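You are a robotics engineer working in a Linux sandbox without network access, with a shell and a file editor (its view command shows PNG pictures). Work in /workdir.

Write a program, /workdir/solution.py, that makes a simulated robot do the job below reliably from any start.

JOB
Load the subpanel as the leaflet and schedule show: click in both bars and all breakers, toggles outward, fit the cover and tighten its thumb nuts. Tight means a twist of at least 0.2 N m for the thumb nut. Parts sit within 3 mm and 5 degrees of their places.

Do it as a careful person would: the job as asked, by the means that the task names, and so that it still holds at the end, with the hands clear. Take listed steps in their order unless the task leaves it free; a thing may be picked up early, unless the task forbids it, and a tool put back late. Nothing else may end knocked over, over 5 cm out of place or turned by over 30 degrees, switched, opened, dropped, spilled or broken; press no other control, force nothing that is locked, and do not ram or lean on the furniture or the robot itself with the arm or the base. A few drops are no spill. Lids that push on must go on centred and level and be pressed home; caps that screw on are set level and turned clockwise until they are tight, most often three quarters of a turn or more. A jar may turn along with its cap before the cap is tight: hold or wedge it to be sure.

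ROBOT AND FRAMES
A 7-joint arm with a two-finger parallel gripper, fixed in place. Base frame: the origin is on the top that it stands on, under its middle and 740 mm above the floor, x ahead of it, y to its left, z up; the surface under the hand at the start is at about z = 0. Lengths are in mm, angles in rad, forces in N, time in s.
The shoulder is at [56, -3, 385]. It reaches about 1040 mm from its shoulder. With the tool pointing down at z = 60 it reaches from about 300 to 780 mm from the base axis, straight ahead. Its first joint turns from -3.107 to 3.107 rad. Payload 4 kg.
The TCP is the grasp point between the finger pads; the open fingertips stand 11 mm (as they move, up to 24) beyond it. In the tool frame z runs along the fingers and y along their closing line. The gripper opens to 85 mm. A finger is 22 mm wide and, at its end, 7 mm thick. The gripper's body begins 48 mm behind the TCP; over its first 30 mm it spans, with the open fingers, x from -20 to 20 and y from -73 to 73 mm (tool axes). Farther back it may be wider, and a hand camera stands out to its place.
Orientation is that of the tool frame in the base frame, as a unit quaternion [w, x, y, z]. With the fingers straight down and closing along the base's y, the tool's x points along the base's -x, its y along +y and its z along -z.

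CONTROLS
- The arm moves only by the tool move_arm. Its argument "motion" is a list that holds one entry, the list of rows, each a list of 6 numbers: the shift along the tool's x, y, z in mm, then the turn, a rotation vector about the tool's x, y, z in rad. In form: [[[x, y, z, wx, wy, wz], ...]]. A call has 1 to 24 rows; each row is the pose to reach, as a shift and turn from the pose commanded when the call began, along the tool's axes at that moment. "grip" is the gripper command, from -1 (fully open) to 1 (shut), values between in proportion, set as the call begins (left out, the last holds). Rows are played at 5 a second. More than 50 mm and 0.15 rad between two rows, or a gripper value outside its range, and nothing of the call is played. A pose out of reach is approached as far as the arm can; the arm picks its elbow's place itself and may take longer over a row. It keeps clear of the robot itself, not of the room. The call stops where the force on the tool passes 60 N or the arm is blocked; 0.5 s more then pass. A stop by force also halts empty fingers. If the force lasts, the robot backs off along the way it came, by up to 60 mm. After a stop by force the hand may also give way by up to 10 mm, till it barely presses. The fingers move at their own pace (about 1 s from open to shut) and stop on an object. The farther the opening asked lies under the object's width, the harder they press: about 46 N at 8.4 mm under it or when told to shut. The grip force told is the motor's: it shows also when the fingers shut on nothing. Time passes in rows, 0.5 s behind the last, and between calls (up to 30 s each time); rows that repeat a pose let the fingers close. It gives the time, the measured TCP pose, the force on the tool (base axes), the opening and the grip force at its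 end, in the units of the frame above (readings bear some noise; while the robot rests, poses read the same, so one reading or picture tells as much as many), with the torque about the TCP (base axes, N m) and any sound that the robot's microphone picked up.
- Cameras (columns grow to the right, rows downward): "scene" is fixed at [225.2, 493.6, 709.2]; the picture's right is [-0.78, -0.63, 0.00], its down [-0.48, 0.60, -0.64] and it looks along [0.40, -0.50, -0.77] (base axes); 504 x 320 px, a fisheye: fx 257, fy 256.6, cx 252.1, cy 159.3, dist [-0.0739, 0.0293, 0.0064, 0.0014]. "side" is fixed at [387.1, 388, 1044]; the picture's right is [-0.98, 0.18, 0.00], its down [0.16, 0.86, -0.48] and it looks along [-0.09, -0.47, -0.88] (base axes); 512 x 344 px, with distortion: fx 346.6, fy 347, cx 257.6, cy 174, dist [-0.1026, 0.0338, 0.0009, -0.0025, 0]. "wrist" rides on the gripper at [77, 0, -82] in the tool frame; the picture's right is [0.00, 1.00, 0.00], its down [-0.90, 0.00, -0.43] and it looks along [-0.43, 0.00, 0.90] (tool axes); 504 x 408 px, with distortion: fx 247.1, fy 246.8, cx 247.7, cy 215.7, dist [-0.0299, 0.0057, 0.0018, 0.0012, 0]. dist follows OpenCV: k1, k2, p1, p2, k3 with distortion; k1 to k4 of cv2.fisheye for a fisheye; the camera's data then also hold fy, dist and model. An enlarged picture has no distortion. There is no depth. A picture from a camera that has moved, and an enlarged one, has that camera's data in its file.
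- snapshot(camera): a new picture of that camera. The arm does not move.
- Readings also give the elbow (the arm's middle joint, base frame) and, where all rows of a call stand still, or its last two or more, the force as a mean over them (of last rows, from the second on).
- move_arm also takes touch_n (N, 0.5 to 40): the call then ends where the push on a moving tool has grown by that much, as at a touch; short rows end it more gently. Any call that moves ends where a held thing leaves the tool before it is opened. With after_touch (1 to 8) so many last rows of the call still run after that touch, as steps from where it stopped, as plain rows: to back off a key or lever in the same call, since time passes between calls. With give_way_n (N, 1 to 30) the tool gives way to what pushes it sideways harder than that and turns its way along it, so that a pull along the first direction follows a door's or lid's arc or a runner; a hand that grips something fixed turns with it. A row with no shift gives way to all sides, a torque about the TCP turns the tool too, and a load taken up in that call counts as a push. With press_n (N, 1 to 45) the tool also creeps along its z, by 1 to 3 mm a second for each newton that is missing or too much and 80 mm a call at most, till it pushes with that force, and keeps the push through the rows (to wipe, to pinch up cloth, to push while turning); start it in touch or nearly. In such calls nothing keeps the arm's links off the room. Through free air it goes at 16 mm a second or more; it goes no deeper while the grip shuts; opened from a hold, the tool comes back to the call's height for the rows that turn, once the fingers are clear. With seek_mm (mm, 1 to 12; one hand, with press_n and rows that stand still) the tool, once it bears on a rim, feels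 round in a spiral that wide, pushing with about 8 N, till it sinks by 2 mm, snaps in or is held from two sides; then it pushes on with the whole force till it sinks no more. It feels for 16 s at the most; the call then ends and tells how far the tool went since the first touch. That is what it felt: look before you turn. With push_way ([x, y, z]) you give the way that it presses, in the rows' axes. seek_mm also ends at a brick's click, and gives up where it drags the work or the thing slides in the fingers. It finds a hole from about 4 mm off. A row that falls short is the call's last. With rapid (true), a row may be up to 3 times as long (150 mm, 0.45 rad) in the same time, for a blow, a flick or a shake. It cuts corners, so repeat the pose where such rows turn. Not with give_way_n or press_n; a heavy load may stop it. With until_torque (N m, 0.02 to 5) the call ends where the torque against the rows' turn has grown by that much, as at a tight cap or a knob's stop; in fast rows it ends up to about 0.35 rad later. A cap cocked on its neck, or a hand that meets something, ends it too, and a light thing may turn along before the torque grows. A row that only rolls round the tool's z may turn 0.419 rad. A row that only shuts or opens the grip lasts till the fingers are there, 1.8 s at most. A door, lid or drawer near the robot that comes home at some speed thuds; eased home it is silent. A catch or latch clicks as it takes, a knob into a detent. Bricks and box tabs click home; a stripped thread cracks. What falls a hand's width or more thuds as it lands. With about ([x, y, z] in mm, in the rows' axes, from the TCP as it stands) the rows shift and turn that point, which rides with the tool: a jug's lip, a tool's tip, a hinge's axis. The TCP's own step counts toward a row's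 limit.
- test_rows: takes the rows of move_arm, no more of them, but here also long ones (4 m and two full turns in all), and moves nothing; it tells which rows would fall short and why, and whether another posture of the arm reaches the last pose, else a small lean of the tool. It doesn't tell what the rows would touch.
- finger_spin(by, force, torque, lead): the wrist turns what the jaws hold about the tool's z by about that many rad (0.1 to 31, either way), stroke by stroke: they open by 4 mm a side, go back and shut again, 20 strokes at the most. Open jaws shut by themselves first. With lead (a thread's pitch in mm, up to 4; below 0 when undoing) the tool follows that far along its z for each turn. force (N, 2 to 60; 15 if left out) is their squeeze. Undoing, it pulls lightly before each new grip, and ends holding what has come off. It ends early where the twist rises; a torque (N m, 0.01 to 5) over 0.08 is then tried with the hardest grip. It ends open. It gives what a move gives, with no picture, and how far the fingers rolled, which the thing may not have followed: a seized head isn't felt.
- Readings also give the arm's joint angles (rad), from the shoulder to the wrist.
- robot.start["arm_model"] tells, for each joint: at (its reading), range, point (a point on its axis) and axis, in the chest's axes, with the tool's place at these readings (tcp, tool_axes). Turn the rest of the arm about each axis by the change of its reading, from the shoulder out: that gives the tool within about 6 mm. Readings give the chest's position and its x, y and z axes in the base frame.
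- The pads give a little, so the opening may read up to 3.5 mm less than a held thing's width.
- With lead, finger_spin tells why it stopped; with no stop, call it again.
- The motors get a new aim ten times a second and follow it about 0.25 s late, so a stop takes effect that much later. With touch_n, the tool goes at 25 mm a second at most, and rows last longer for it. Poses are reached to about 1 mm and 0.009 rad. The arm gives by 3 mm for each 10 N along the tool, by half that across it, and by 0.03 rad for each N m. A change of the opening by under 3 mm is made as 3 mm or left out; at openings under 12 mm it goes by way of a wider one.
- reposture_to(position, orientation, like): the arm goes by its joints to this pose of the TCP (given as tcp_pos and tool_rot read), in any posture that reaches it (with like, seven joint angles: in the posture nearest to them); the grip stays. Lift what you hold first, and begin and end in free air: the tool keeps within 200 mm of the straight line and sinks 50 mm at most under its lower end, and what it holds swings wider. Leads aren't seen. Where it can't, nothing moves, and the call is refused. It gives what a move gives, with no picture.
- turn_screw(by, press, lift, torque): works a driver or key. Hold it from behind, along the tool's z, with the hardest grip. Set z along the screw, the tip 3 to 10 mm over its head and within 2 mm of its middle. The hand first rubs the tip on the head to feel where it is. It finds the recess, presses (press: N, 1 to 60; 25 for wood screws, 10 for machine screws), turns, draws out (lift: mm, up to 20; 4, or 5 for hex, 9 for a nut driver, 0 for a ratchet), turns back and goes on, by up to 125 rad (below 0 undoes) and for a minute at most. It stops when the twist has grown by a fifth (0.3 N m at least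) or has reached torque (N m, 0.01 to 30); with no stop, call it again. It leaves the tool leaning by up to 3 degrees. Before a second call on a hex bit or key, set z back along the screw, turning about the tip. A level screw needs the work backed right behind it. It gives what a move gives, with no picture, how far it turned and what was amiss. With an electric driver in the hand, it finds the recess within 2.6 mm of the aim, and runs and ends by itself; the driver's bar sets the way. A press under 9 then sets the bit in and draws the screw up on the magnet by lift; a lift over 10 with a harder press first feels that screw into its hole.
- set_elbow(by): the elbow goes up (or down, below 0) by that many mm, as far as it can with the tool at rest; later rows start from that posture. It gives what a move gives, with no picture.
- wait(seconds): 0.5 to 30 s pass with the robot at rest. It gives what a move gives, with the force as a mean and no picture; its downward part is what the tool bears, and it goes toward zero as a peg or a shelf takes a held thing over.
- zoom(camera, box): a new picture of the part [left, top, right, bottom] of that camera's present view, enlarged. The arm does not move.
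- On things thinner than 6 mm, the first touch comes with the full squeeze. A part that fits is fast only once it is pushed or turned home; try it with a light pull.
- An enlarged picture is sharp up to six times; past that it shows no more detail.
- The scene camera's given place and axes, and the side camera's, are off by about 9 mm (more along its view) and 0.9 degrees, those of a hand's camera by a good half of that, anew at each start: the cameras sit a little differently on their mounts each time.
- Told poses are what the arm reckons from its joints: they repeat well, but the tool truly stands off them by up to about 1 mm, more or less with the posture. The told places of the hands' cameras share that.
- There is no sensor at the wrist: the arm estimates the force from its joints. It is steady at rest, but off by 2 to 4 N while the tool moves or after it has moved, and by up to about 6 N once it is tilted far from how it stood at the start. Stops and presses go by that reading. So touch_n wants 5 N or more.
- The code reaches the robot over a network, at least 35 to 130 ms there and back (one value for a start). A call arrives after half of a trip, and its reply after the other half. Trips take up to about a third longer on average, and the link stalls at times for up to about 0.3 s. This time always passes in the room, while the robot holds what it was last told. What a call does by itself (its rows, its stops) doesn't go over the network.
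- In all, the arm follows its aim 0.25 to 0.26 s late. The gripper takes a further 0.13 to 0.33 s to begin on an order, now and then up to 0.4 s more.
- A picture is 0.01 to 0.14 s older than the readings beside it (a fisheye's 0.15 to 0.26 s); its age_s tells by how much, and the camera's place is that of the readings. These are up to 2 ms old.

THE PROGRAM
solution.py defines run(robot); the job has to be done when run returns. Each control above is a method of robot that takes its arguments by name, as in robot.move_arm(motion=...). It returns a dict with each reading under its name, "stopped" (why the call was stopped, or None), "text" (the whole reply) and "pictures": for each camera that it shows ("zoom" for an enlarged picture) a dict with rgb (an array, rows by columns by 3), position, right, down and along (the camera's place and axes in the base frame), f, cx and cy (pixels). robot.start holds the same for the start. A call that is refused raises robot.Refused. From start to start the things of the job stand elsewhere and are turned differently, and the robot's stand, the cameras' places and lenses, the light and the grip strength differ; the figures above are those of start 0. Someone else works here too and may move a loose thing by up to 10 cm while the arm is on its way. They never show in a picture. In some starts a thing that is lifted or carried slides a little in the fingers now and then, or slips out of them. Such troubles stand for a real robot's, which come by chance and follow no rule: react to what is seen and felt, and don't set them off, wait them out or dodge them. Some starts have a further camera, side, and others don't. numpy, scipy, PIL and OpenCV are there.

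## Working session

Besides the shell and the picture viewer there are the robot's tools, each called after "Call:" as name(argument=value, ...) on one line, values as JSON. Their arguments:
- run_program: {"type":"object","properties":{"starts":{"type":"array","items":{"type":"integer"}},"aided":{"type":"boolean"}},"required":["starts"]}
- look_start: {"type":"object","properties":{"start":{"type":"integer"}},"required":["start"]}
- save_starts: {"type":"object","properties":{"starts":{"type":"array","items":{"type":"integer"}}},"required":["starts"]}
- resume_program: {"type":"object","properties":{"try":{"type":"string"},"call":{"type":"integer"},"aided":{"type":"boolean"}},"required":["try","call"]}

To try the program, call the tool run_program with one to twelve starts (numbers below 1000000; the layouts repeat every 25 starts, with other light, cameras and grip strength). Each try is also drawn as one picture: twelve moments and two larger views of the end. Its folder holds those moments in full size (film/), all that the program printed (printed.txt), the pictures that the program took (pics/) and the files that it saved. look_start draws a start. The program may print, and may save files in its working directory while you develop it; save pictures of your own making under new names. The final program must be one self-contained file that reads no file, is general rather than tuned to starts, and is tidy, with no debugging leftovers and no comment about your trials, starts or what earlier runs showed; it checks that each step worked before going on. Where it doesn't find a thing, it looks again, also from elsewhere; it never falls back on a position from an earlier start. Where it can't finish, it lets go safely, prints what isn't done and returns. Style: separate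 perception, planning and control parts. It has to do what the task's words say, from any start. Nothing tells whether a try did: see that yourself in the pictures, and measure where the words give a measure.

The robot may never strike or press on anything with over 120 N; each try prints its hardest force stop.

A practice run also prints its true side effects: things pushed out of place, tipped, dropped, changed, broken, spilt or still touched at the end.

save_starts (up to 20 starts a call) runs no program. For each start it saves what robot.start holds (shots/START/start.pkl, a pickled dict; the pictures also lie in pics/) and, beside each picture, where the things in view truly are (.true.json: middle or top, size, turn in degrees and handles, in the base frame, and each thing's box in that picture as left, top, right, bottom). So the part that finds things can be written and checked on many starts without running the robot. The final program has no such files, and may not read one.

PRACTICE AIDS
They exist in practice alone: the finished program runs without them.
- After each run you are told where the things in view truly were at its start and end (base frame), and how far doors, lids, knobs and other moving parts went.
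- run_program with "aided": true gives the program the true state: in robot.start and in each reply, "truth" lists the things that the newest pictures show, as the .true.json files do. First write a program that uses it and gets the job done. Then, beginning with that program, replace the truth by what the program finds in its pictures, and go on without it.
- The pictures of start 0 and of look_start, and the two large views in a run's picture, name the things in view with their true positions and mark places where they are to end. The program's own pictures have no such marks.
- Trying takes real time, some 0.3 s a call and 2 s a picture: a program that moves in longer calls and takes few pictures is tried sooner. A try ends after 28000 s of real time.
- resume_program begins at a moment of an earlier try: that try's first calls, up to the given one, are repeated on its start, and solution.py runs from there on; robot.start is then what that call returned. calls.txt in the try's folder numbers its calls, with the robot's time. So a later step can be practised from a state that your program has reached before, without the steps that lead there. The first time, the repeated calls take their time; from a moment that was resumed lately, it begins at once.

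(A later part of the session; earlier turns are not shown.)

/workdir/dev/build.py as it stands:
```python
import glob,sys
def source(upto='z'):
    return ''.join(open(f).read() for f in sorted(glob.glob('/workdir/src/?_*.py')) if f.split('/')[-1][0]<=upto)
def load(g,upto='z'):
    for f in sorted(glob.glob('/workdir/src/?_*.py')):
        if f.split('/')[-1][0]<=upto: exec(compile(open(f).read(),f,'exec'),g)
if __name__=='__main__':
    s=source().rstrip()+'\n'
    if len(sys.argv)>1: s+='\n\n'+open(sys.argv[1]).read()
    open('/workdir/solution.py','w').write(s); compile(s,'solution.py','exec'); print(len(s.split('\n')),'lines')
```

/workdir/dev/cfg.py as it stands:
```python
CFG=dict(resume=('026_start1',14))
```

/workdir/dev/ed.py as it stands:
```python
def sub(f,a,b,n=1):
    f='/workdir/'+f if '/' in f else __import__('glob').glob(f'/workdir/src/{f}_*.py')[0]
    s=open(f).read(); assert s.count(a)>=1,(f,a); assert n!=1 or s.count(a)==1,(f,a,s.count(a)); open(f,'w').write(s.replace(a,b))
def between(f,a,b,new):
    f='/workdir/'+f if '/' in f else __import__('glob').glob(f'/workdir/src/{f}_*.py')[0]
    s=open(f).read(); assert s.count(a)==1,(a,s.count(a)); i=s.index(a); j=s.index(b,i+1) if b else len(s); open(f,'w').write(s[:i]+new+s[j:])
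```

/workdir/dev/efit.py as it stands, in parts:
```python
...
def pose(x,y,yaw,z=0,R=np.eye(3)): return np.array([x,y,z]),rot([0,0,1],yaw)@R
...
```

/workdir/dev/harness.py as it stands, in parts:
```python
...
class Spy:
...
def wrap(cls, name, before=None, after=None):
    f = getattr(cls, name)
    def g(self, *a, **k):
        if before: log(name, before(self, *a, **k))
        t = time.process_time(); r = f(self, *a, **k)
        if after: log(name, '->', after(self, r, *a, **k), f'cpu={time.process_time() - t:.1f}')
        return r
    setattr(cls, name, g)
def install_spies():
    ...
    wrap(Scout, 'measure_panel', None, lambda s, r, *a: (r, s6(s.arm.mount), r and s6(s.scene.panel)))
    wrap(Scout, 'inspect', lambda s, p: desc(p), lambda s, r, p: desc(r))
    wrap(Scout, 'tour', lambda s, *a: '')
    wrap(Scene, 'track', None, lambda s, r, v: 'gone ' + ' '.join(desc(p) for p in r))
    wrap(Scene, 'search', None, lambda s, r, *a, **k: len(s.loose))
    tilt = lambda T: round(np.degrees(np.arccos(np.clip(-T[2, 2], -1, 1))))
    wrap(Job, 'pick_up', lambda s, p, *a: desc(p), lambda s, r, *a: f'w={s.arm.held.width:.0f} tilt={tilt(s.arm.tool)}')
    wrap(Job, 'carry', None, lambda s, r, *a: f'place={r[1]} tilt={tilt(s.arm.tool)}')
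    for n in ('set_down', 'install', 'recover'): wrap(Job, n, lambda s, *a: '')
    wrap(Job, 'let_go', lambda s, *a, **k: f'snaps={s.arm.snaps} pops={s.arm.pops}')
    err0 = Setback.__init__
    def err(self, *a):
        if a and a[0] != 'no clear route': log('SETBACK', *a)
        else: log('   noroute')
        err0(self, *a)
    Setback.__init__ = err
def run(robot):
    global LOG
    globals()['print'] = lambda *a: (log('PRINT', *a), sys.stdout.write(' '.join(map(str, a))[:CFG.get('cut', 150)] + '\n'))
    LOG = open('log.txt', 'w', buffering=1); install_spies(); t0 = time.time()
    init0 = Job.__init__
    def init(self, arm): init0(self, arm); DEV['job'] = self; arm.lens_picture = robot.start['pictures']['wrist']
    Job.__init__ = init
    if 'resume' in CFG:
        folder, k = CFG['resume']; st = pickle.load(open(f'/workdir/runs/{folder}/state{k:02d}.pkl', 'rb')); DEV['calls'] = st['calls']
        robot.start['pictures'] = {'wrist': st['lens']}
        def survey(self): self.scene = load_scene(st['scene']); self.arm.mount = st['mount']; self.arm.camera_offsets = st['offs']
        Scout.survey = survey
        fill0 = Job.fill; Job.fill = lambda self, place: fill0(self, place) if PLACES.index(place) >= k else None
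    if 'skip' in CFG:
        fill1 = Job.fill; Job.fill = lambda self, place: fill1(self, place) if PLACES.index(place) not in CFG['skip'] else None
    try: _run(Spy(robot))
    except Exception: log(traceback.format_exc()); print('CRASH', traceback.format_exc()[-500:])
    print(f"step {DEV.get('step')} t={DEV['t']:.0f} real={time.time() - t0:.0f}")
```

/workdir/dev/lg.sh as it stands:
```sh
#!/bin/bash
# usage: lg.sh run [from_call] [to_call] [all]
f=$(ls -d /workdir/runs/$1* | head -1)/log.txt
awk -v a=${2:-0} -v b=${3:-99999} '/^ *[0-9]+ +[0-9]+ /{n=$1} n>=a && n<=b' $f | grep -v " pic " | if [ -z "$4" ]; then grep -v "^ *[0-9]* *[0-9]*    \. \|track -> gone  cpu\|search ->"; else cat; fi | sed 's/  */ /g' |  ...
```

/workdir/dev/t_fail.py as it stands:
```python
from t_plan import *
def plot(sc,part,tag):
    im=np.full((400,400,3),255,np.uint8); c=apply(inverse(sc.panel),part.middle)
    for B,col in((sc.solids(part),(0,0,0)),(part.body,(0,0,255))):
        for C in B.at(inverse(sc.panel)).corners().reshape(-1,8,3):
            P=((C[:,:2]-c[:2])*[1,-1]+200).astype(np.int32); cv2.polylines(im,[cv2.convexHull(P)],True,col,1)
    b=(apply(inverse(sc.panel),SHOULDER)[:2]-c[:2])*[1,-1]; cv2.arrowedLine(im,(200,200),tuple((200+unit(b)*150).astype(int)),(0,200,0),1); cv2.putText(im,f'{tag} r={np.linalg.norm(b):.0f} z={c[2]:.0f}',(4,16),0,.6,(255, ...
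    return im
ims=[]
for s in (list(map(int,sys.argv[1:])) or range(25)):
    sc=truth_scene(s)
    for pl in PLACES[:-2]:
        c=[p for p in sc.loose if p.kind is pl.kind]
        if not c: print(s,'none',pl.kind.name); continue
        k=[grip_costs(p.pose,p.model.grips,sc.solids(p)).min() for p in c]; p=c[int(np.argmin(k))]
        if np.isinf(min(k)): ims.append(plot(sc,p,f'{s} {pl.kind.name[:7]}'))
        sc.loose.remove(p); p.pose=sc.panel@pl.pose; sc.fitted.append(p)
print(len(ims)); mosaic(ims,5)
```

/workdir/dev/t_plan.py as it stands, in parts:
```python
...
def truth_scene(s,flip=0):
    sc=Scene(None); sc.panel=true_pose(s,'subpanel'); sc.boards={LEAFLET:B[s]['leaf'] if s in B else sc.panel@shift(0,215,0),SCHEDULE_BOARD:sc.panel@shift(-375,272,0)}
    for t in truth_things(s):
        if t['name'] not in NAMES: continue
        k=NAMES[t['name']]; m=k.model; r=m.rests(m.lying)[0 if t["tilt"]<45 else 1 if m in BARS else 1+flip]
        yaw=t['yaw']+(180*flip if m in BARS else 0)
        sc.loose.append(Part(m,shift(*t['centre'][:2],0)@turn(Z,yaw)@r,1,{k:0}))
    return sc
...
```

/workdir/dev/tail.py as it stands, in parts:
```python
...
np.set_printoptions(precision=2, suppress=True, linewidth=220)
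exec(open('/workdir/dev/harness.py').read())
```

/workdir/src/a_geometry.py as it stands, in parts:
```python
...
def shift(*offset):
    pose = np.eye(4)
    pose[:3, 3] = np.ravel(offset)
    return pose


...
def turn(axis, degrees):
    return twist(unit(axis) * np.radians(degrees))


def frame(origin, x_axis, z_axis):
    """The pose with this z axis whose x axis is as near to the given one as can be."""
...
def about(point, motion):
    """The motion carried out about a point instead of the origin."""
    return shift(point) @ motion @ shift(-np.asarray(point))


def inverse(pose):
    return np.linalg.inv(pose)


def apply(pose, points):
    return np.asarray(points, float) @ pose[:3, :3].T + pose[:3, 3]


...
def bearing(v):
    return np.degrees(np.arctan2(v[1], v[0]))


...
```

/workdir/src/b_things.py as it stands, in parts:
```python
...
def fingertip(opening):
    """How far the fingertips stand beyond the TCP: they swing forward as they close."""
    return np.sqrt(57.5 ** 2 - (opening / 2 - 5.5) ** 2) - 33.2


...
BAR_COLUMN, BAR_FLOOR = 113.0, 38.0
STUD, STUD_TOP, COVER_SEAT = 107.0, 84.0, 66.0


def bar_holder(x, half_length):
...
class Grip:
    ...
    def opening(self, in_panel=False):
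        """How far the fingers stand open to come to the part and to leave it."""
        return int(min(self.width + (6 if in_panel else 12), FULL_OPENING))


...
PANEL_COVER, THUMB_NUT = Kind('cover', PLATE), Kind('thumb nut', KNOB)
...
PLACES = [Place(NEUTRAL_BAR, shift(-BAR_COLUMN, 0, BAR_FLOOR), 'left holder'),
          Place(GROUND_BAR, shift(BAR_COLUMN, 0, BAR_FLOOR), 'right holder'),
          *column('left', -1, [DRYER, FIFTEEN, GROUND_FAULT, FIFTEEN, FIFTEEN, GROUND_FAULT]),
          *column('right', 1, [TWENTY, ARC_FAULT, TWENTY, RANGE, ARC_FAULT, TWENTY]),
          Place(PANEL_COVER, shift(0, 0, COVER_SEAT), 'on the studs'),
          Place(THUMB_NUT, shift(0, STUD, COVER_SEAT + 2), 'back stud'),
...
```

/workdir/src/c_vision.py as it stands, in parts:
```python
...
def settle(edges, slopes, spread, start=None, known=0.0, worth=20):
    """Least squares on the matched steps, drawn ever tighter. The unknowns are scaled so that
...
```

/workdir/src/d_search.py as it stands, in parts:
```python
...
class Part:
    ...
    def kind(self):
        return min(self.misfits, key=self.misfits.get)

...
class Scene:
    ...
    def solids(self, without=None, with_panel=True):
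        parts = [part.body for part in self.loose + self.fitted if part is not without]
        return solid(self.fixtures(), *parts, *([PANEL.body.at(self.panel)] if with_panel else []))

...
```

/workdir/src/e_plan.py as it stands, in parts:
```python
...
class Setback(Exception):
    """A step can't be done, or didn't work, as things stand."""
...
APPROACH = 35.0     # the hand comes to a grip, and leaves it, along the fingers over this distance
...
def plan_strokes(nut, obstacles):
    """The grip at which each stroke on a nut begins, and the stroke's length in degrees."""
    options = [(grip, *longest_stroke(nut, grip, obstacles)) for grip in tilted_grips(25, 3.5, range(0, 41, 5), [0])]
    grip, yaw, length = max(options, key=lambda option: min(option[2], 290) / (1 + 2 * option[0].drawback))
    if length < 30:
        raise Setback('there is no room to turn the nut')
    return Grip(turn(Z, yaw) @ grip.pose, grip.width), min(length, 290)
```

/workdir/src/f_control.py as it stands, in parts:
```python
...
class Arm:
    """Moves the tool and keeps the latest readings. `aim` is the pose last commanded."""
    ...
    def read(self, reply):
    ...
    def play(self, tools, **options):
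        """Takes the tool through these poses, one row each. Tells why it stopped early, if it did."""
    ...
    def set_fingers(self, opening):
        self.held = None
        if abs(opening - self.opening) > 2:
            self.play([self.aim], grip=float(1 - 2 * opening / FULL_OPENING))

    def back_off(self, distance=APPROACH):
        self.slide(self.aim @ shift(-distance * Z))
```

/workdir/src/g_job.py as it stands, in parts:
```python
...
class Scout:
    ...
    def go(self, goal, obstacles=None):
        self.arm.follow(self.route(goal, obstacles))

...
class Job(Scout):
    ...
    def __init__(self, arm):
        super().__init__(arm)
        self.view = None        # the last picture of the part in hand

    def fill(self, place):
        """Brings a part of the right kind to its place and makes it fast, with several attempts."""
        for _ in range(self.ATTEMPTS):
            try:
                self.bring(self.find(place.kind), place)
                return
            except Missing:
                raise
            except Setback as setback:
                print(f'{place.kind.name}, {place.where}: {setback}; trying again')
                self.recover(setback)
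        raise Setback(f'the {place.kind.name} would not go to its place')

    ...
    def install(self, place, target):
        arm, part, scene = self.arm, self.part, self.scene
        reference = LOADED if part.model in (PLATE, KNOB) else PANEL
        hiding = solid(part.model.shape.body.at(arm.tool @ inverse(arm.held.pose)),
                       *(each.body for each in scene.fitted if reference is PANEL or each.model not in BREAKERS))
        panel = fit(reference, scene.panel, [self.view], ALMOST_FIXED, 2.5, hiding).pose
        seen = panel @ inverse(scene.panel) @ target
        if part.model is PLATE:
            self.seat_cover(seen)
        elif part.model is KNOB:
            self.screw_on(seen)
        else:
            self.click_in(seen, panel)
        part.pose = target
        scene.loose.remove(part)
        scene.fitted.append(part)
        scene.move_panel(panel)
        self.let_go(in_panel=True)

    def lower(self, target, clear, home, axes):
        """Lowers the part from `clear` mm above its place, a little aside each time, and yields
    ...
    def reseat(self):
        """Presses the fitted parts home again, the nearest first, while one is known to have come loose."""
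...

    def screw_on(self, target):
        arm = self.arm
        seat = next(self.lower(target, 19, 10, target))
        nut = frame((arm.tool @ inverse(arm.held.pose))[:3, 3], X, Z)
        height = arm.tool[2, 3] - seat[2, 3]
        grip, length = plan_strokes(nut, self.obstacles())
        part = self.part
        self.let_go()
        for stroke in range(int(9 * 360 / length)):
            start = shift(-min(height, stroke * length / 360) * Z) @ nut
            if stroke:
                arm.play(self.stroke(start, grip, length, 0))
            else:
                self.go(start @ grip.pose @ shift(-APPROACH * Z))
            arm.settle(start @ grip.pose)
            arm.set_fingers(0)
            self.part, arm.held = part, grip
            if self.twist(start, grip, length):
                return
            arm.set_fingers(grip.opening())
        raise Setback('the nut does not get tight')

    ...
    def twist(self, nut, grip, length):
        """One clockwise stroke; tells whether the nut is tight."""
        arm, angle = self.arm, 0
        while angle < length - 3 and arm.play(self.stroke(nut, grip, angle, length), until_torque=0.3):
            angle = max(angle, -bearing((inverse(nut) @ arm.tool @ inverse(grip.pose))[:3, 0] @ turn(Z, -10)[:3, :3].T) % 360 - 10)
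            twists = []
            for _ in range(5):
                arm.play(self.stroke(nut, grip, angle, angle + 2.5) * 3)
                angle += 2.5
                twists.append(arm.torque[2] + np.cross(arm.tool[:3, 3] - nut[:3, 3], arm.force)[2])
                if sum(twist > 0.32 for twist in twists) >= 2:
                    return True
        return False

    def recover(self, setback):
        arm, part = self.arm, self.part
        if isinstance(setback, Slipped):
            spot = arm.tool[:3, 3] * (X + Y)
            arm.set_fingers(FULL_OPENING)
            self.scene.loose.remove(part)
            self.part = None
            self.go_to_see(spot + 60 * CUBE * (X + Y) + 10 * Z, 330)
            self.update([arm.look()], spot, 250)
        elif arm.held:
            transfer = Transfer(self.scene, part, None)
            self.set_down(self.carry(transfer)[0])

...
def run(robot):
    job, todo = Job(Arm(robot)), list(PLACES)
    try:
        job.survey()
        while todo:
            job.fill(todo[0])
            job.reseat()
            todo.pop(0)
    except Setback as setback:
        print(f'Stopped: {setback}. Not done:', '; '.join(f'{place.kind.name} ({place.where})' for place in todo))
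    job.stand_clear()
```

View /workdir/runs/028_start1/film.png

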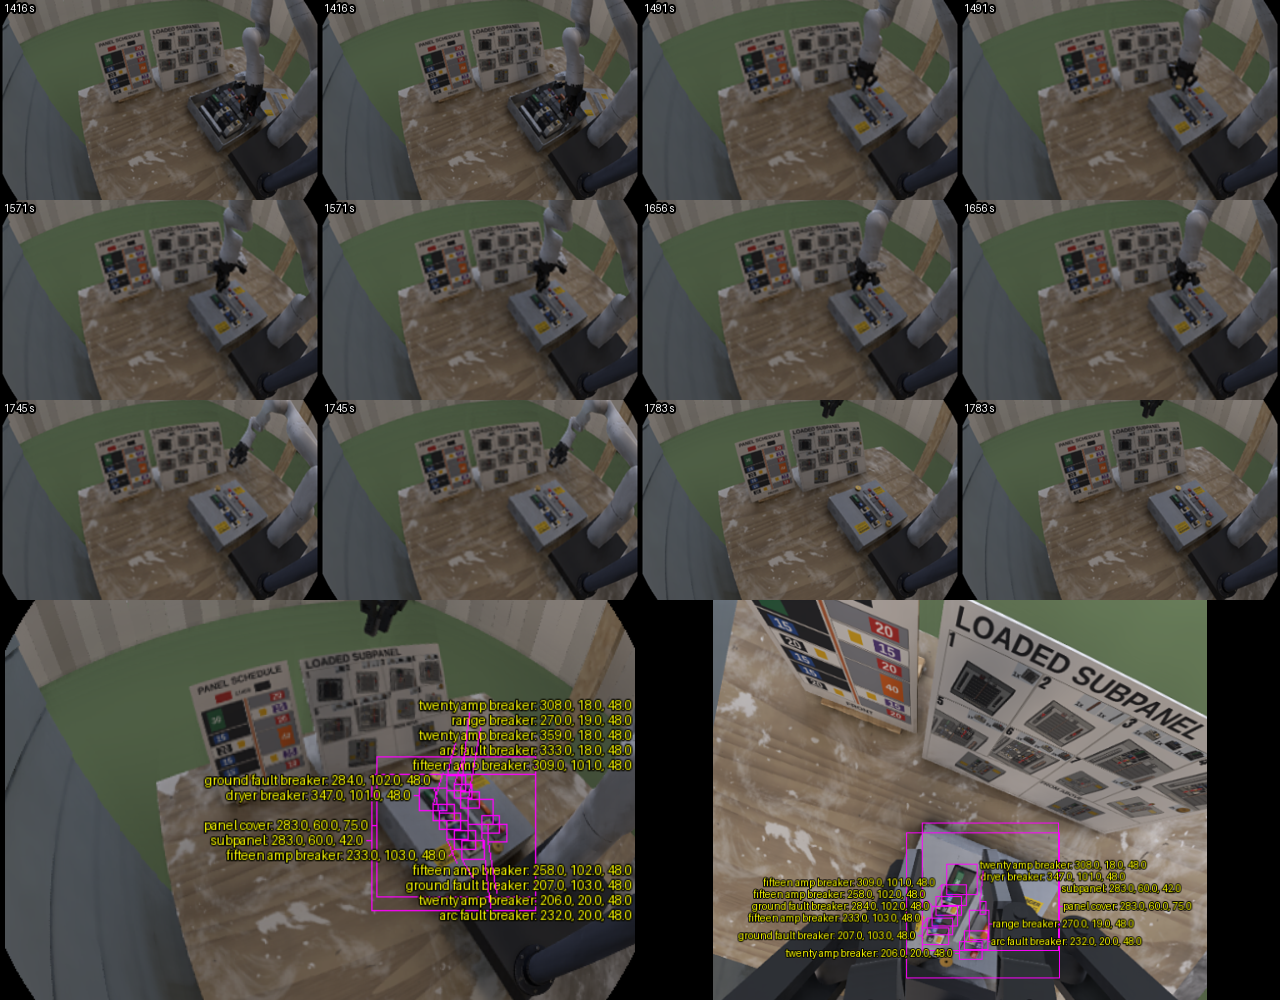

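```bash
cd /workdir && W=150 dev/lg.sh 028 886 992 all | sed 's/ el [0-9]*//; s/until_torque/ut/' | grep -v "op 37\|op 36" | cut -c1-170
```

```text
 886 1534 . 1 grip=1.0 p [388.6 58.9 101.1] F [ 1.5 -1.3 -0.1] Tz -0.01 op 25.9 q [ 0. 0.7 -0.2 2.2 0.5 0.3 2.3]
 887 1542 . 21 ut=0.3 p [391.3 59.5 100.6] F [ 5.6 -2.5 0. ] Tz 0.11 op 25.2 q [ 0.4 0.7 0.3 2.2 -0.7 0.3 0.8]
 888 1546 . 18 ut=0.3 p [389.4 58.3 100.2] F [ 9.1 -6.6 -0.4] Tz 0.04 op 25.2 q [ 0.8 0.8 0.9 2.3 -1.2 0.6 -1.1]
 893 1559 . 1 grip=1.0 p [388. 59.1 100. ] F [-0.1 -2.5 0.3] Tz 0.03 op 24.8 q [ 0.1 0.7 -0.2 2.2 0.4 0.3 2.4]
 894 1565 . 21 ut=0.3 p [392.5 59.6 99.9] F [ 5.4 -1.9 -1. ] Tz 0.11 op 24.8 q [ 0.4 0.7 0.3 2.2 -0.7 0.3 0.8]
 895 1569 . 18 ut=0.3 p [388.4 57.1 99.5] F [ 7.6 -7.6 0.2] Tz 0.03 op 24.8 q [ 0.8 0.8 0.9 2.3 -1.2 0.6 -1.1]
 901 1583 . 1 grip=1.0 p [387.6 59.1 99.5] F [-0.8 -1.5 0.2] Tz 0.05 op 24.8 q [ 0.1 0.7 -0.2 2.2 0.4 0.3 2.4]
 902 1588 . 21 ut=0.3 p [392.3 59.4 99.3] F [ 7.6 -2.8 1.2] Tz -0.01 op 24.8 q [ 0.4 0.7 0.3 2.2 -0.8 0.3 0.8]
 903 1593 . 18 ut=0.3 p [388.4 57.2 98.9] F [ 8.9 -9.4 2.5] Tz -0.06 op 24.8 q [ 0.8 0.9 0.9 2.3 -1.2 0.7 -1.1]
 911 1608 . 1 grip=1.0 p [388.1 59. 98.8] F [ 0.5 -0.7 -1.3] Tz -0.03 op 25.6 q [ 0.1 0.7 -0.1 2.2 0.4 0.2 2.4]
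 912 1616 . 21 ut=0.3 p [391.8 59.8 98.4] F [ 7.5 0. -1.3] Tz 0.09 op 25.2 q [ 0.5 0.7 0.4 2.2 -0.8 0.3 0.9]
 913 1620 . 18 ut=0.3 p [388.7 57.5 98. ] F [ 9.1 -4.9 0.1] Tz -0.09 op 24.8 q [ 0.8 0.9 0.9 2.3 -1.2 0.7 -1.1]
 921 1636 . 1 grip=1.0 p [388.7 59.2 98.4] F [ 0.1 -3. -0.9] Tz 0.08 op 26.8 q [ 0.1 0.7 -0.1 2.2 0.4 0.2 2.4]
 922 1641 . 21 ut=0.3 p [391.3 59.4 98.1] F [ 4.3 -2.5 2.4] Tz 0.14 op 26.8 q [ 0.5 0.7 0.4 2.2 -0.8 0.3 0.9]
 923 1645 . 18 ut=0.3 p [388.8 58. 97.5] F [ 7. -5.4 -0.5] Tz 0.03 op 26.8 q [ 0.8 0.9 0.9 2.3 -1.3 0.7 -1. ]
 931 1661 . 1 grip=1.0 p [388.3 58.9 96.8] F [ 1.2 -1.9 2.4] Tz 0.0 op 24.8 q [ 0.1 0.7 -0.1 2.2 0.4 0.2 2.4]
 932 1667 . 21 ut=0.3 p [391.4 59.6 96.3] F [ 3.9 -1.5 -0.9] Tz 0.06 op 24.8 q [ 0.5 0.7 0.4 2.2 -0.8 0.3 0.9]
 933 1671 . 18 ut=0.3 p [388.5 57.9 95.7] F [ 8.6 -5.5 -0.6] Tz 0.0 op 24.8 q [ 0.8 0.9 0.9 2.3 -1.3 0.7 -1. ]
 941 1687 . 1 grip=1.0 p [388.4 59.2 96.2] F [ 0.6 -1.5 -1. ] Tz 0.08 op 26.4 q [ 0.1 0.7 -0.1 2.2 0.3 0.2 2.5]
 942 1692 . 21 ut=0.3 p [391.4 59.5 96. ] F [ 5.3 -1.3 -0.7] Tz 0.03 op 25.9 q [ 0.5 0.7 0.4 2.2 -0.9 0.3 1. ]
 943 1698 . 18 ut=0.3 p [389.5 59.3 95.6] F [ 7.7 -2.6 0.5] Tz -0.02 op 25.2 q [ 0.8 0.9 0.9 2.3 -1.3 0.7 -1. ]
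 951 1714 . 1 grip=1.0 p [388.4 59.2 96. ] F [ 1.2 -1.4 0.4] Tz -0.06 op 25.9 q [ 0.1 0.7 -0.1 2.2 0.2 0.2 2.6]
 952 1722 . 21 ut=0.3 p [391.4 60.1 95.6] F [ 0.1 1.3 -1. ] Tz -0.08 op 24.8 q [ 0.5 0.7 0.4 2.2 -0.9 0.3 1.1] stopped in row 21: the
 953 1723 . 3 p [391.4 60.1 95.6] F [ 4.6 -0.8 -0.8] Tz 0.17 op 24.8 q [ 0.5 0.7 0.4 2.2 -0.9 0.3 1.1]
 954 1724 . 3 p [391.4 59.9 95.5] F [ 9. -0.5 -0.7] Tz 0.4 op 25.2 q [ 0.5 0.7 0.4 2.2 -0.9 0.4 1. ]
 955 1725 . 3 p [391.1 59.9 95.5] F [12.7 -0.5 -0.4] Tz 0.35 op 25.2 q [ 0.5 0.7 0.4 2.3 -0.9 0.3 1. ]
 955 1725 let_go snaps=0 pops=0
 956 1726 . 1 p [391.1 59.8 95.4] F [10.5 1.2 -0.4] Tz 0.3 op 25.2 q [ 0.5 0.7 0.4 2.2 -0.9 0.4 1. ]
 957 1727 . 1 p [391.1 59.8 95.4] F [9. 0.6 0.9] Tz 0.35 op 25.2 q [ 0.5 0.7 0.4 2.2 -0.9 0.4 1. ]
 958 1728 . 1 p [391.2 59.8 95.4] F [ 5.1 -0.9 4.1] Tz 0.05 op 25.2 q [ 0.5 0.7 0.4 2.2 -0.9 0.4 1. ]
 959 1729 . 1 p [391.2 59.8 95.3] F [ 4.6 0.9 -0.6] Tz 0.43 op 25.2 q [ 0.5 0.7 0.4 2.2 -0.9 0.4 1. ]
 960 1731 . 1 grip=0.27 p [391.1 59.8 95.2] F [-0.1 1.6 -0.3] Tz 0.09 op 31.2 q [ 0.5 0.7 0.4 2.2 -0.9 0.4 1. ]
 961 1732 . 3 p [388.4 60.9 130. ] F [ 0. -0.3 -2.4] Tz -0.01 op 31.2 q [ 0.6 0.6 0.6 2.2 -0.8 0.5 0.9]
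 961 1732 fill ===== 16 thumb nut front stud
 961 1732 inspect <thumb nut [ 560 -228 7] +z s=0.59 g=1.2>
 962 1734 . 10 p [ 529.2 -190.3 164.8] F [ 0.2 0.4 -1.1] Tz -0.01 op 31.2 q [ 0.3 0.8 0.9 1.9 -1. 0.6 0.3]
 963 1737 . set_elbow by=300 p [ 529.2 -190.4 165.3] F [ 0. -1.2 -1.1] Tz 0.11 op 31.2 q [ 0. 0.7 0.4 1.9 -0.3 0.3 -0.3] OOR row 1
 965 1737 track -> gone cpu=0.0
 965 1737 search -> 1 cpu=0.1
 965 1737 inspect -> <thumb nut [ 560 -229 7] +z s=0.60 g=0.2> cpu=0.2
 965 1737 pick_up <thumb nut [ 560 -229 7] +z s=0.60 g=0.2>
 968 1742 fit take s=0.53 seen=0.90 [-1.3 0.6 1.3 0.1 0. -0. ]
 972 1747 . 1 grip=1.0 p [ 560. -237.9 29.9] F [ 1.3 -0.9 -0.1] Tz 0.29 op 26.8 q [-0.6 1.3 0.2 1. -0.6 1.3 -0.6]
 973 1748 . 3 p [ 559.8 -237.7 49.2] F [ 0.8 -0.9 -2.8] Tz 0.25 op 26.8 q [-0.6 1.3 0.2 1. -0.6 1.3 -0.6]
 973 1748 pick_up -> w=25 tilt=30 cpu=0.1
 974 1751 . 13 p [370.3 40.6 138.6] F [ 1.3 0.6 -1.4] Tz 0.35 op 26.8 q [-0.1 0.7 0. 1.9 -0.3 0.9 -0.3]
 975 1754 . 13 p [182.6 64.1 137.6] F [ 1.7 -1.1 -0.8] Tz -0.15 op 26.8 q [ 0.4 0.7 -0.1 2.4 0.1 0.6 -0.1]
 976 1754 in_hand s=0.66 seen=0.74 w=99 [-0.2 -1.1 0.5 0.1 0. -0. ] 
 976 1754 carry -> place=True tilt=30 cpu=0.3
 976 1754 install 
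 976 1754 fit install s=0.57 seen=0.05 [-1. 1.3 -0.1 -0. 0. 0.1]
 977 1756 . 2 p [182.2 65.5 114.7] F [ 1.1 -2.5 -3.1] Tz 0.09 op 26.8 q [ 0.4 0.7 -0.1 2.4 0.1 0.6 -0.1]
 978 1757 . 1 p [184.2 65.9 115.2] F [ 0.6 -2.3 -4. ] Tz -0.14 op 26.8 q [ 0.4 0.7 -0.1 2.4 0.1 0.6 -0.1]
 979 1758 . 1 p [182.5 65.2 114.7] F [ 1.2 -1.5 -4. ] Tz -0.04 op 26.8 q [ 0.4 0.7 -0.1 2.4 0.1 0.6 -0.1]
 980 1758 . 1 p [183.1 66.4 114.9] F [ 0.9 -1.8 -3.6] Tz 0.01 op 26.8 q [ 0.4 0.7 -0.1 2.4 0.1 0.6 -0.1]
 981 1760 . 8 touch_n=8.0 p [183.1 65.8 104. ] F [ 0.3 -1. -0.5] Tz 0.15 op 26.4 q [ 0.4 0.8 -0.1 2.4 0.2 0.5 -0.2] stopped in row 6: touch
 981 1760 let_go snaps=0 pops=0
 988 1770 . 1 grip=1.0 p [174.5 72. 105.5] F [ 1.2 -0.6 -0.1] Tz 0.08 op 26.4 q [ 1.2 0.8 -0.1 2.5 0.8 0.5 -0.3]
 989 1774 . 21 ut=0.3 p [186. 62. 105.3] F [ 0. 2. -2.4] Tz 0.19 op 26.4 q [ 0.1 0.8 -0.1 2.3 -0. 0.6 -0.2] stopped in row 15: the to
 990 1776 . 3 p [186. 61.5 105.2] F [-2.3 6.4 -1.8] Tz 0.22 op 26.4 q [ 0.1 0.8 -0.1 2.3 -0. 0.6 -0.2]
 991 1777 . 3 p [185.9 61.3 105.2] F [-2.4 6.4 -1.7] Tz 0.3 op 26.4 q [ 0.1 0.8 -0.1 2.3 -0.1 0.6 -0.2]
 991 1777 let_go snaps=0 pops=0
 992 1778 . 1 p [185.9 61.3 105.2] F [-1.4 3. 1. ] Tz 0.36 op 26.4 q [ 0.1 0.8 -0.1 2.3 -0.1 0.6 -0.2]
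```

```bash
cd /workdir; tail -3 runs/028_start1/calls.txt; grep -n "" runs/028_start1/calls.txt | sed -n 950,953p; cat > dev/x_nut.py <<'EOF'
import sys
np.set_printoptions(precision=2, suppress=True, linewidth=220)
def run(robot):
    v=__import__('pickle').load(open('/workdir/runs/026_start1/state14.pkl','rb'))
    robot.start['pictures']={'wrist':v['lens']}
    arm=Arm(robot); T=arm.tool
    c=apply(T,(fingertip(25)-3.5)*Z); out=[]
    for k in range(1,40):
        arm.play([about(c,turn(Z,-3*k))@T]*2)
        out.append(f"{3*k}:{arm.opening}/{arm.torque[2]+np.cross(arm.tool[:3,3]-c,arm.force)[2]:.2f}/{np.linalg.norm(arm.force):.0f}")
    print(' '.join(out), arm.snaps, arm.pops)
    r=robot.wait(seconds=0.5); print(r['text'][-200:])
EOF
python dev/build.py dev/x_nut.py
```

```text
993 1778.8 s move_arm
994 1780.0 s move_arm
995 1782.8 s move_arm
950:950 1712.7 s move_arm
951:951 1714.1 s move_arm
952:952 1721.7 s move_arm
953:953 1722.9 s move_arm
1947 lines
```

Call:
resume_program(try="028_start1", call=952)

```text
start 1: the program ran to its end; ended at 1763 s after 40 calls; force stops 0; side effects: sub nut1 is still touched; picture: runs/029_start1/film.png
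truly, at the start (base frame, mm): subpanel middle [283.0, 60.0, 42.0], turned -91.0 degrees; panel cover middle [187.0, -303.0, 9.0], turned -116.0 degrees; neutral bar middle [472.0, -81.0, 7.0], turned 0.0 degrees; ground bar middle [672.0, -261.0, 7.0], turned 152.0 degrees; dryer breaker middle [309.0, 483.0, 25.0], turned 42.0 degrees; fifteen amp breaker middle [363.0, 352.0, 12.0], turned 92.0 degrees; ground fault breaker middle [81.0, 314.0, 12.0], turned 136.0 degrees; fifteen amp breaker middle [492.0, 176.0, 12.0], turned -88.0 degrees; fifteen amp breaker middle [186.0, 522.0, 12.0], turned 74.0 degrees; ground fault breaker middle [480.0, 373.0, 12.0], turned 79.0 degrees; twenty amp breaker middle [468.0, 268.0, 12.0], turned 9.0 degrees; arc fault breaker middle [224.0, 362.0, 12.0], turned -45.0 degrees; twenty amp breaker middle [432.0, 500.0, 12.0], turned 106.0 degrees; range breaker middle [324.0, 592.0, 25.0], turned -22.0 degrees; arc fault breaker middle [228.0, 258.0, 12.0], turned 9.0 degrees; twenty amp breaker middle [488.0, 61.0, 12.0], turned 138.0 degrees
truly, at the end (base frame, mm): subpanel middle [283.0, 60.0, 42.0], turned -91.0 degrees; panel cover middle [283.0, 60.0, 75.0], turned -90.0 degrees; neutral bar middle [285.0, 173.0, 47.0], turned 89.0 degrees; ground bar middle [282.0, -53.0, 47.0], turned -91.0 degrees; dryer breaker middle [347.0, 101.0, 48.0], turned -90.0 degrees; fifteen amp breaker middle [233.0, 103.0, 48.0], turned -91.0 degrees; ground fault breaker middle [284.0, 102.0, 48.0], turned -91.0 degrees; fifteen amp breaker middle [258.0, 102.0, 48.0], turned -91.0 degrees; fifteen amp breaker middle [309.0, 102.0, 48.0], turned -91.0 degrees; ground fault breaker middle [208.0, 103.0, 48.0], turned -91.0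 degrees; twenty amp breaker middle [206.0, 20.0, 48.0], turned -91.0 degrees; arc fault breaker middle [333.0, 18.0, 48.0], turned -91.0 degrees; twenty amp breaker middle [359.0, 18.0, 48.0], turned -91.0 degrees; range breaker middle [270.0, 19.0, 48.0], turned -90.0 degrees; arc fault breaker middle [232.0, 20.0, 48.0], turned -91.0 degrees; twenty amp breaker middle [308.0, 19.0, 48.0], turned -91.0 degrees
3:24.8/0.11/1 6:24.8/0.44/1 9:25.2/0.78/2 12:25.2/0.33/2 15:25.2/-0.01/2 18:25.2/0.91/4 21:25.2/1.09/5 24:25.2/1.84/5 27:25.6/0.53/5 30:25.9/-3.12/7 33:26.4/-2.38/6 36:26.4/-0.29/7 39:26.8/1.31/8 42:26.8/3.83/9 45:26.8/5.90/8 48:26.8/8.56/8 51:26.8/5.80/8 54:26.8/11.20/9 57:26.4/10.15/7 60:25.9/10.85/8 63:25.9/4.66/7 66:25.2/6.87/9 69:24.8/9.74/8 72:25.2/11.07/9 75:25.6/11.66/10 78:25.9/15.89/10 81:26.4/16.79/9 84:26.4/17.69/9 87:26.8/15.71/10 90:26.8/15.82/9 93:26.8/20.11/9 96:26.8/19.11/11 99:26.8/24.04/11 102:26.8/29.90/12 105:26.4/22.83/14 108:26.4/14.62/12 111:25.9/14.94/13 114:25.6/12.30/12 117:24.8/13.17/12 0 0
ce: 42.5
joint angles: [0.785, 0.853, 0.864, 2.25, -1.215, 0.649, -0.646]
elbow: [291.8, 220.8, 658.0]
chest position: [0.1, 0.0, 384.8]
chest axes: [[1.0, 0.0, 0.0], [0.0, 1.0, 0.0], [0.0, 0.0, 1.0]]
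```

```bash
cd /workdir && cat > /tmp/e.py <<'EOF'
exec(open('/workdir/dev/ed.py').read())
between('g',"    def screw_on(","    def recover(",'''    def start_nut(self, target):
        """Sets a nut over the stud's tip, down to where the thread begins."""
        next(self.lower(target, 19, 10, target))
        self.nut = frame((self.arm.tool @ inverse(self.arm.held.pose))[:3, 3] * (X + Y) + target[2, 3] * Z, X, Z)

    def tighten(self, part):
        """Turns the nut down its thread, stroke by stroke, until it is tight."""
        arm, turned = self.arm, 0.0
        grip, length = plan_strokes(self.nut, self.scene.solids(without=part))
        self.go(self.nut @ grip.pose @ shift(-APPROACH * Z))
        while turned < THREAD + 3:
            start = shift(max(THREAD - turned, 0) * Z) @ self.nut
            arm.settle(start @ grip.pose, 0.9)
            arm.set_fingers(0)
            tight = self.twist(start, grip, length, turned > THREAD + 0.3)
            arm.set_fingers(grip.opening())
            if tight:
                return arm.back_off()
            turned += length / 360
            arm.play(stroke(start, grip, length, 0))
        arm.back_off()
        raise Setback('the nut does not get tight')

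    def twist(self, nut, grip, length, overdue):
        """One clockwise stroke, in single steps wherever the nut resists; tells whether it is tight.
        A tight nut stays behind, and its corners force the jaws apart: that takes about 0.5 N m."""
        arm, angle = self.arm, 0.0
        while angle < length - 8 and (overdue or arm.play(stroke(nut, grip, angle, length), until_torque=0.3)):
            angle = max(angle, (10 - bearing((inverse(nut) @ arm.tool @ inverse(grip.pose))[:3, 0])) % 360 - 10)
            narrowest = arm.opening
            for tool in stroke(nut, grip, angle, min(angle + 60, length)):
                arm.play([tool, tool])
                narrowest = min(narrowest, arm.opening)
                if arm.opening > narrowest + 1.1:
                    return True
            angle += 60
        return False

''')
sub('g',"self.screw_on(seen)","self.start_nut(seen)")
sub('g',"""        self.view = None        # the last picture of the part in hand
""","""        self.view = None        # the last picture of the part in hand
        self.nut = None         # where the nut that was set on last will be once it is tight
""")
sub('g',"""            job.fill(todo[0])
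            job.reseat()
""","""            job.complete(todo[0])
""")
sub('g',"""    def fill(self, place):
""","""    def complete(self, place):
        self.fill(place)
        self.reseat()
        if place.kind is THUMB_NUT:
            self.tighten(self.scene.fitted[-1])

    def fill(self, place):
""")
sub('b',"STUD, STUD_TOP, COVER_SEAT = 107.0, 84.0, 66.0\n","STUD, STUD_TOP, COVER_SEAT = 107.0, 84.0, 66.0\nTHREAD = 6.1        # so many turns, of 1 mm each, take a thumb nut home\n")
sub('e',"""    if length < 30:
        raise Setback('there is no room to turn the nut')
    return Grip(turn(Z, yaw) @ grip.pose, grip.width), min(length, 290)
""","""    if length < 60:
        raise Setback('there is no room to turn the nut')
    return Grip(turn(Z, yaw) @ grip.pose, grip.width), min(length, 290)


def stroke(nut, grip, start, end):
    \"\"\"The poses that turn a nut from one clockwise angle to another and follow its thread.\"\"\"
    angles = np.linspace(start, end, int(abs(end - start) / 8) + 2)
    return [nut @ shift(-angle / 360 * Z) @ turn(Z, -angle) @ grip.pose for angle in angles[1:]]
""")
sub('dev/harness.py',"fill0 = Job.fill; Job.fill = lambda self, place: fill0(self, place) if","fill0 = Job.complete; Job.complete = lambda self, place: fill0(self, place) if")
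sub('dev/harness.py',"fill1 = Job.fill; Job.fill = lambda","fill1 = Job.complete; Job.complete = lambda")
sub('dev/harness.py',"    for n in ('set_down',","    wrap(Job, 'twist', None, lambda s, r, nut, g, length, od: f'{r} len={length} od={od} z={s.arm.tool[2,3]:.1f}')\n    for n in ('set_down',")
EOF
python /tmp/e.py; cat > dev/t_nut.py <<'EOF'
from t_plan import *
for s in range(25):
    sc=truth_scene(s); P=sc.panel
    sc.loose=[]; sc.fitted=[Part(pl.kind.model,P@pl.pose) for pl in PLACES[:15]]; out=[]
    for pl in PLACES[15:]:
        nut=frame((P@pl.pose)[:3,3],X,Z); g,l=plan_strokes(nut,sc.solids()); out.append((round(np.degrees(np.arccos(-g.pose[2,2]))),int(l)))
    print(s,*out,end='; ')
EOF
python dev/t_nut.py; python dev/t_fail.py 4 10 11 14 21 24
```

```text
0 (10, 100) (20, 70); 1 (10, 100) (30, 120); 2 (40, 240) (30, 150); 3 (10, 100) (30, 120); 4 (10, 100) (30, 160); 5 (10, 100) (30, 150); 6 (40, 240) (30, 140); 7 (40, 240) (30, 150); 8 (10, 100) (30, 150); 9 (10, 100) (30, 70); 10 (40, 240) (30, 150); 11 (25, 250) (40, 70); 12 (10, 100) (30, 150); 13 (10, 100) (30, 160); 14 (10, 100) (15, 80); 15 (30, 190) (15, 70); 16 (10, 100) (30, 160); 17 (10, 100) (30, 160); 18 (10, 100) (30, 160); 19 (10, 100) (35, 70); 20 (10, 100) (30, 150); 21 (40, 240) (30, 150); 22 (10, 100) (20, 120); 23 (10, 100) (30, 150); 24 (10, 100) (20, 70); 8
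```

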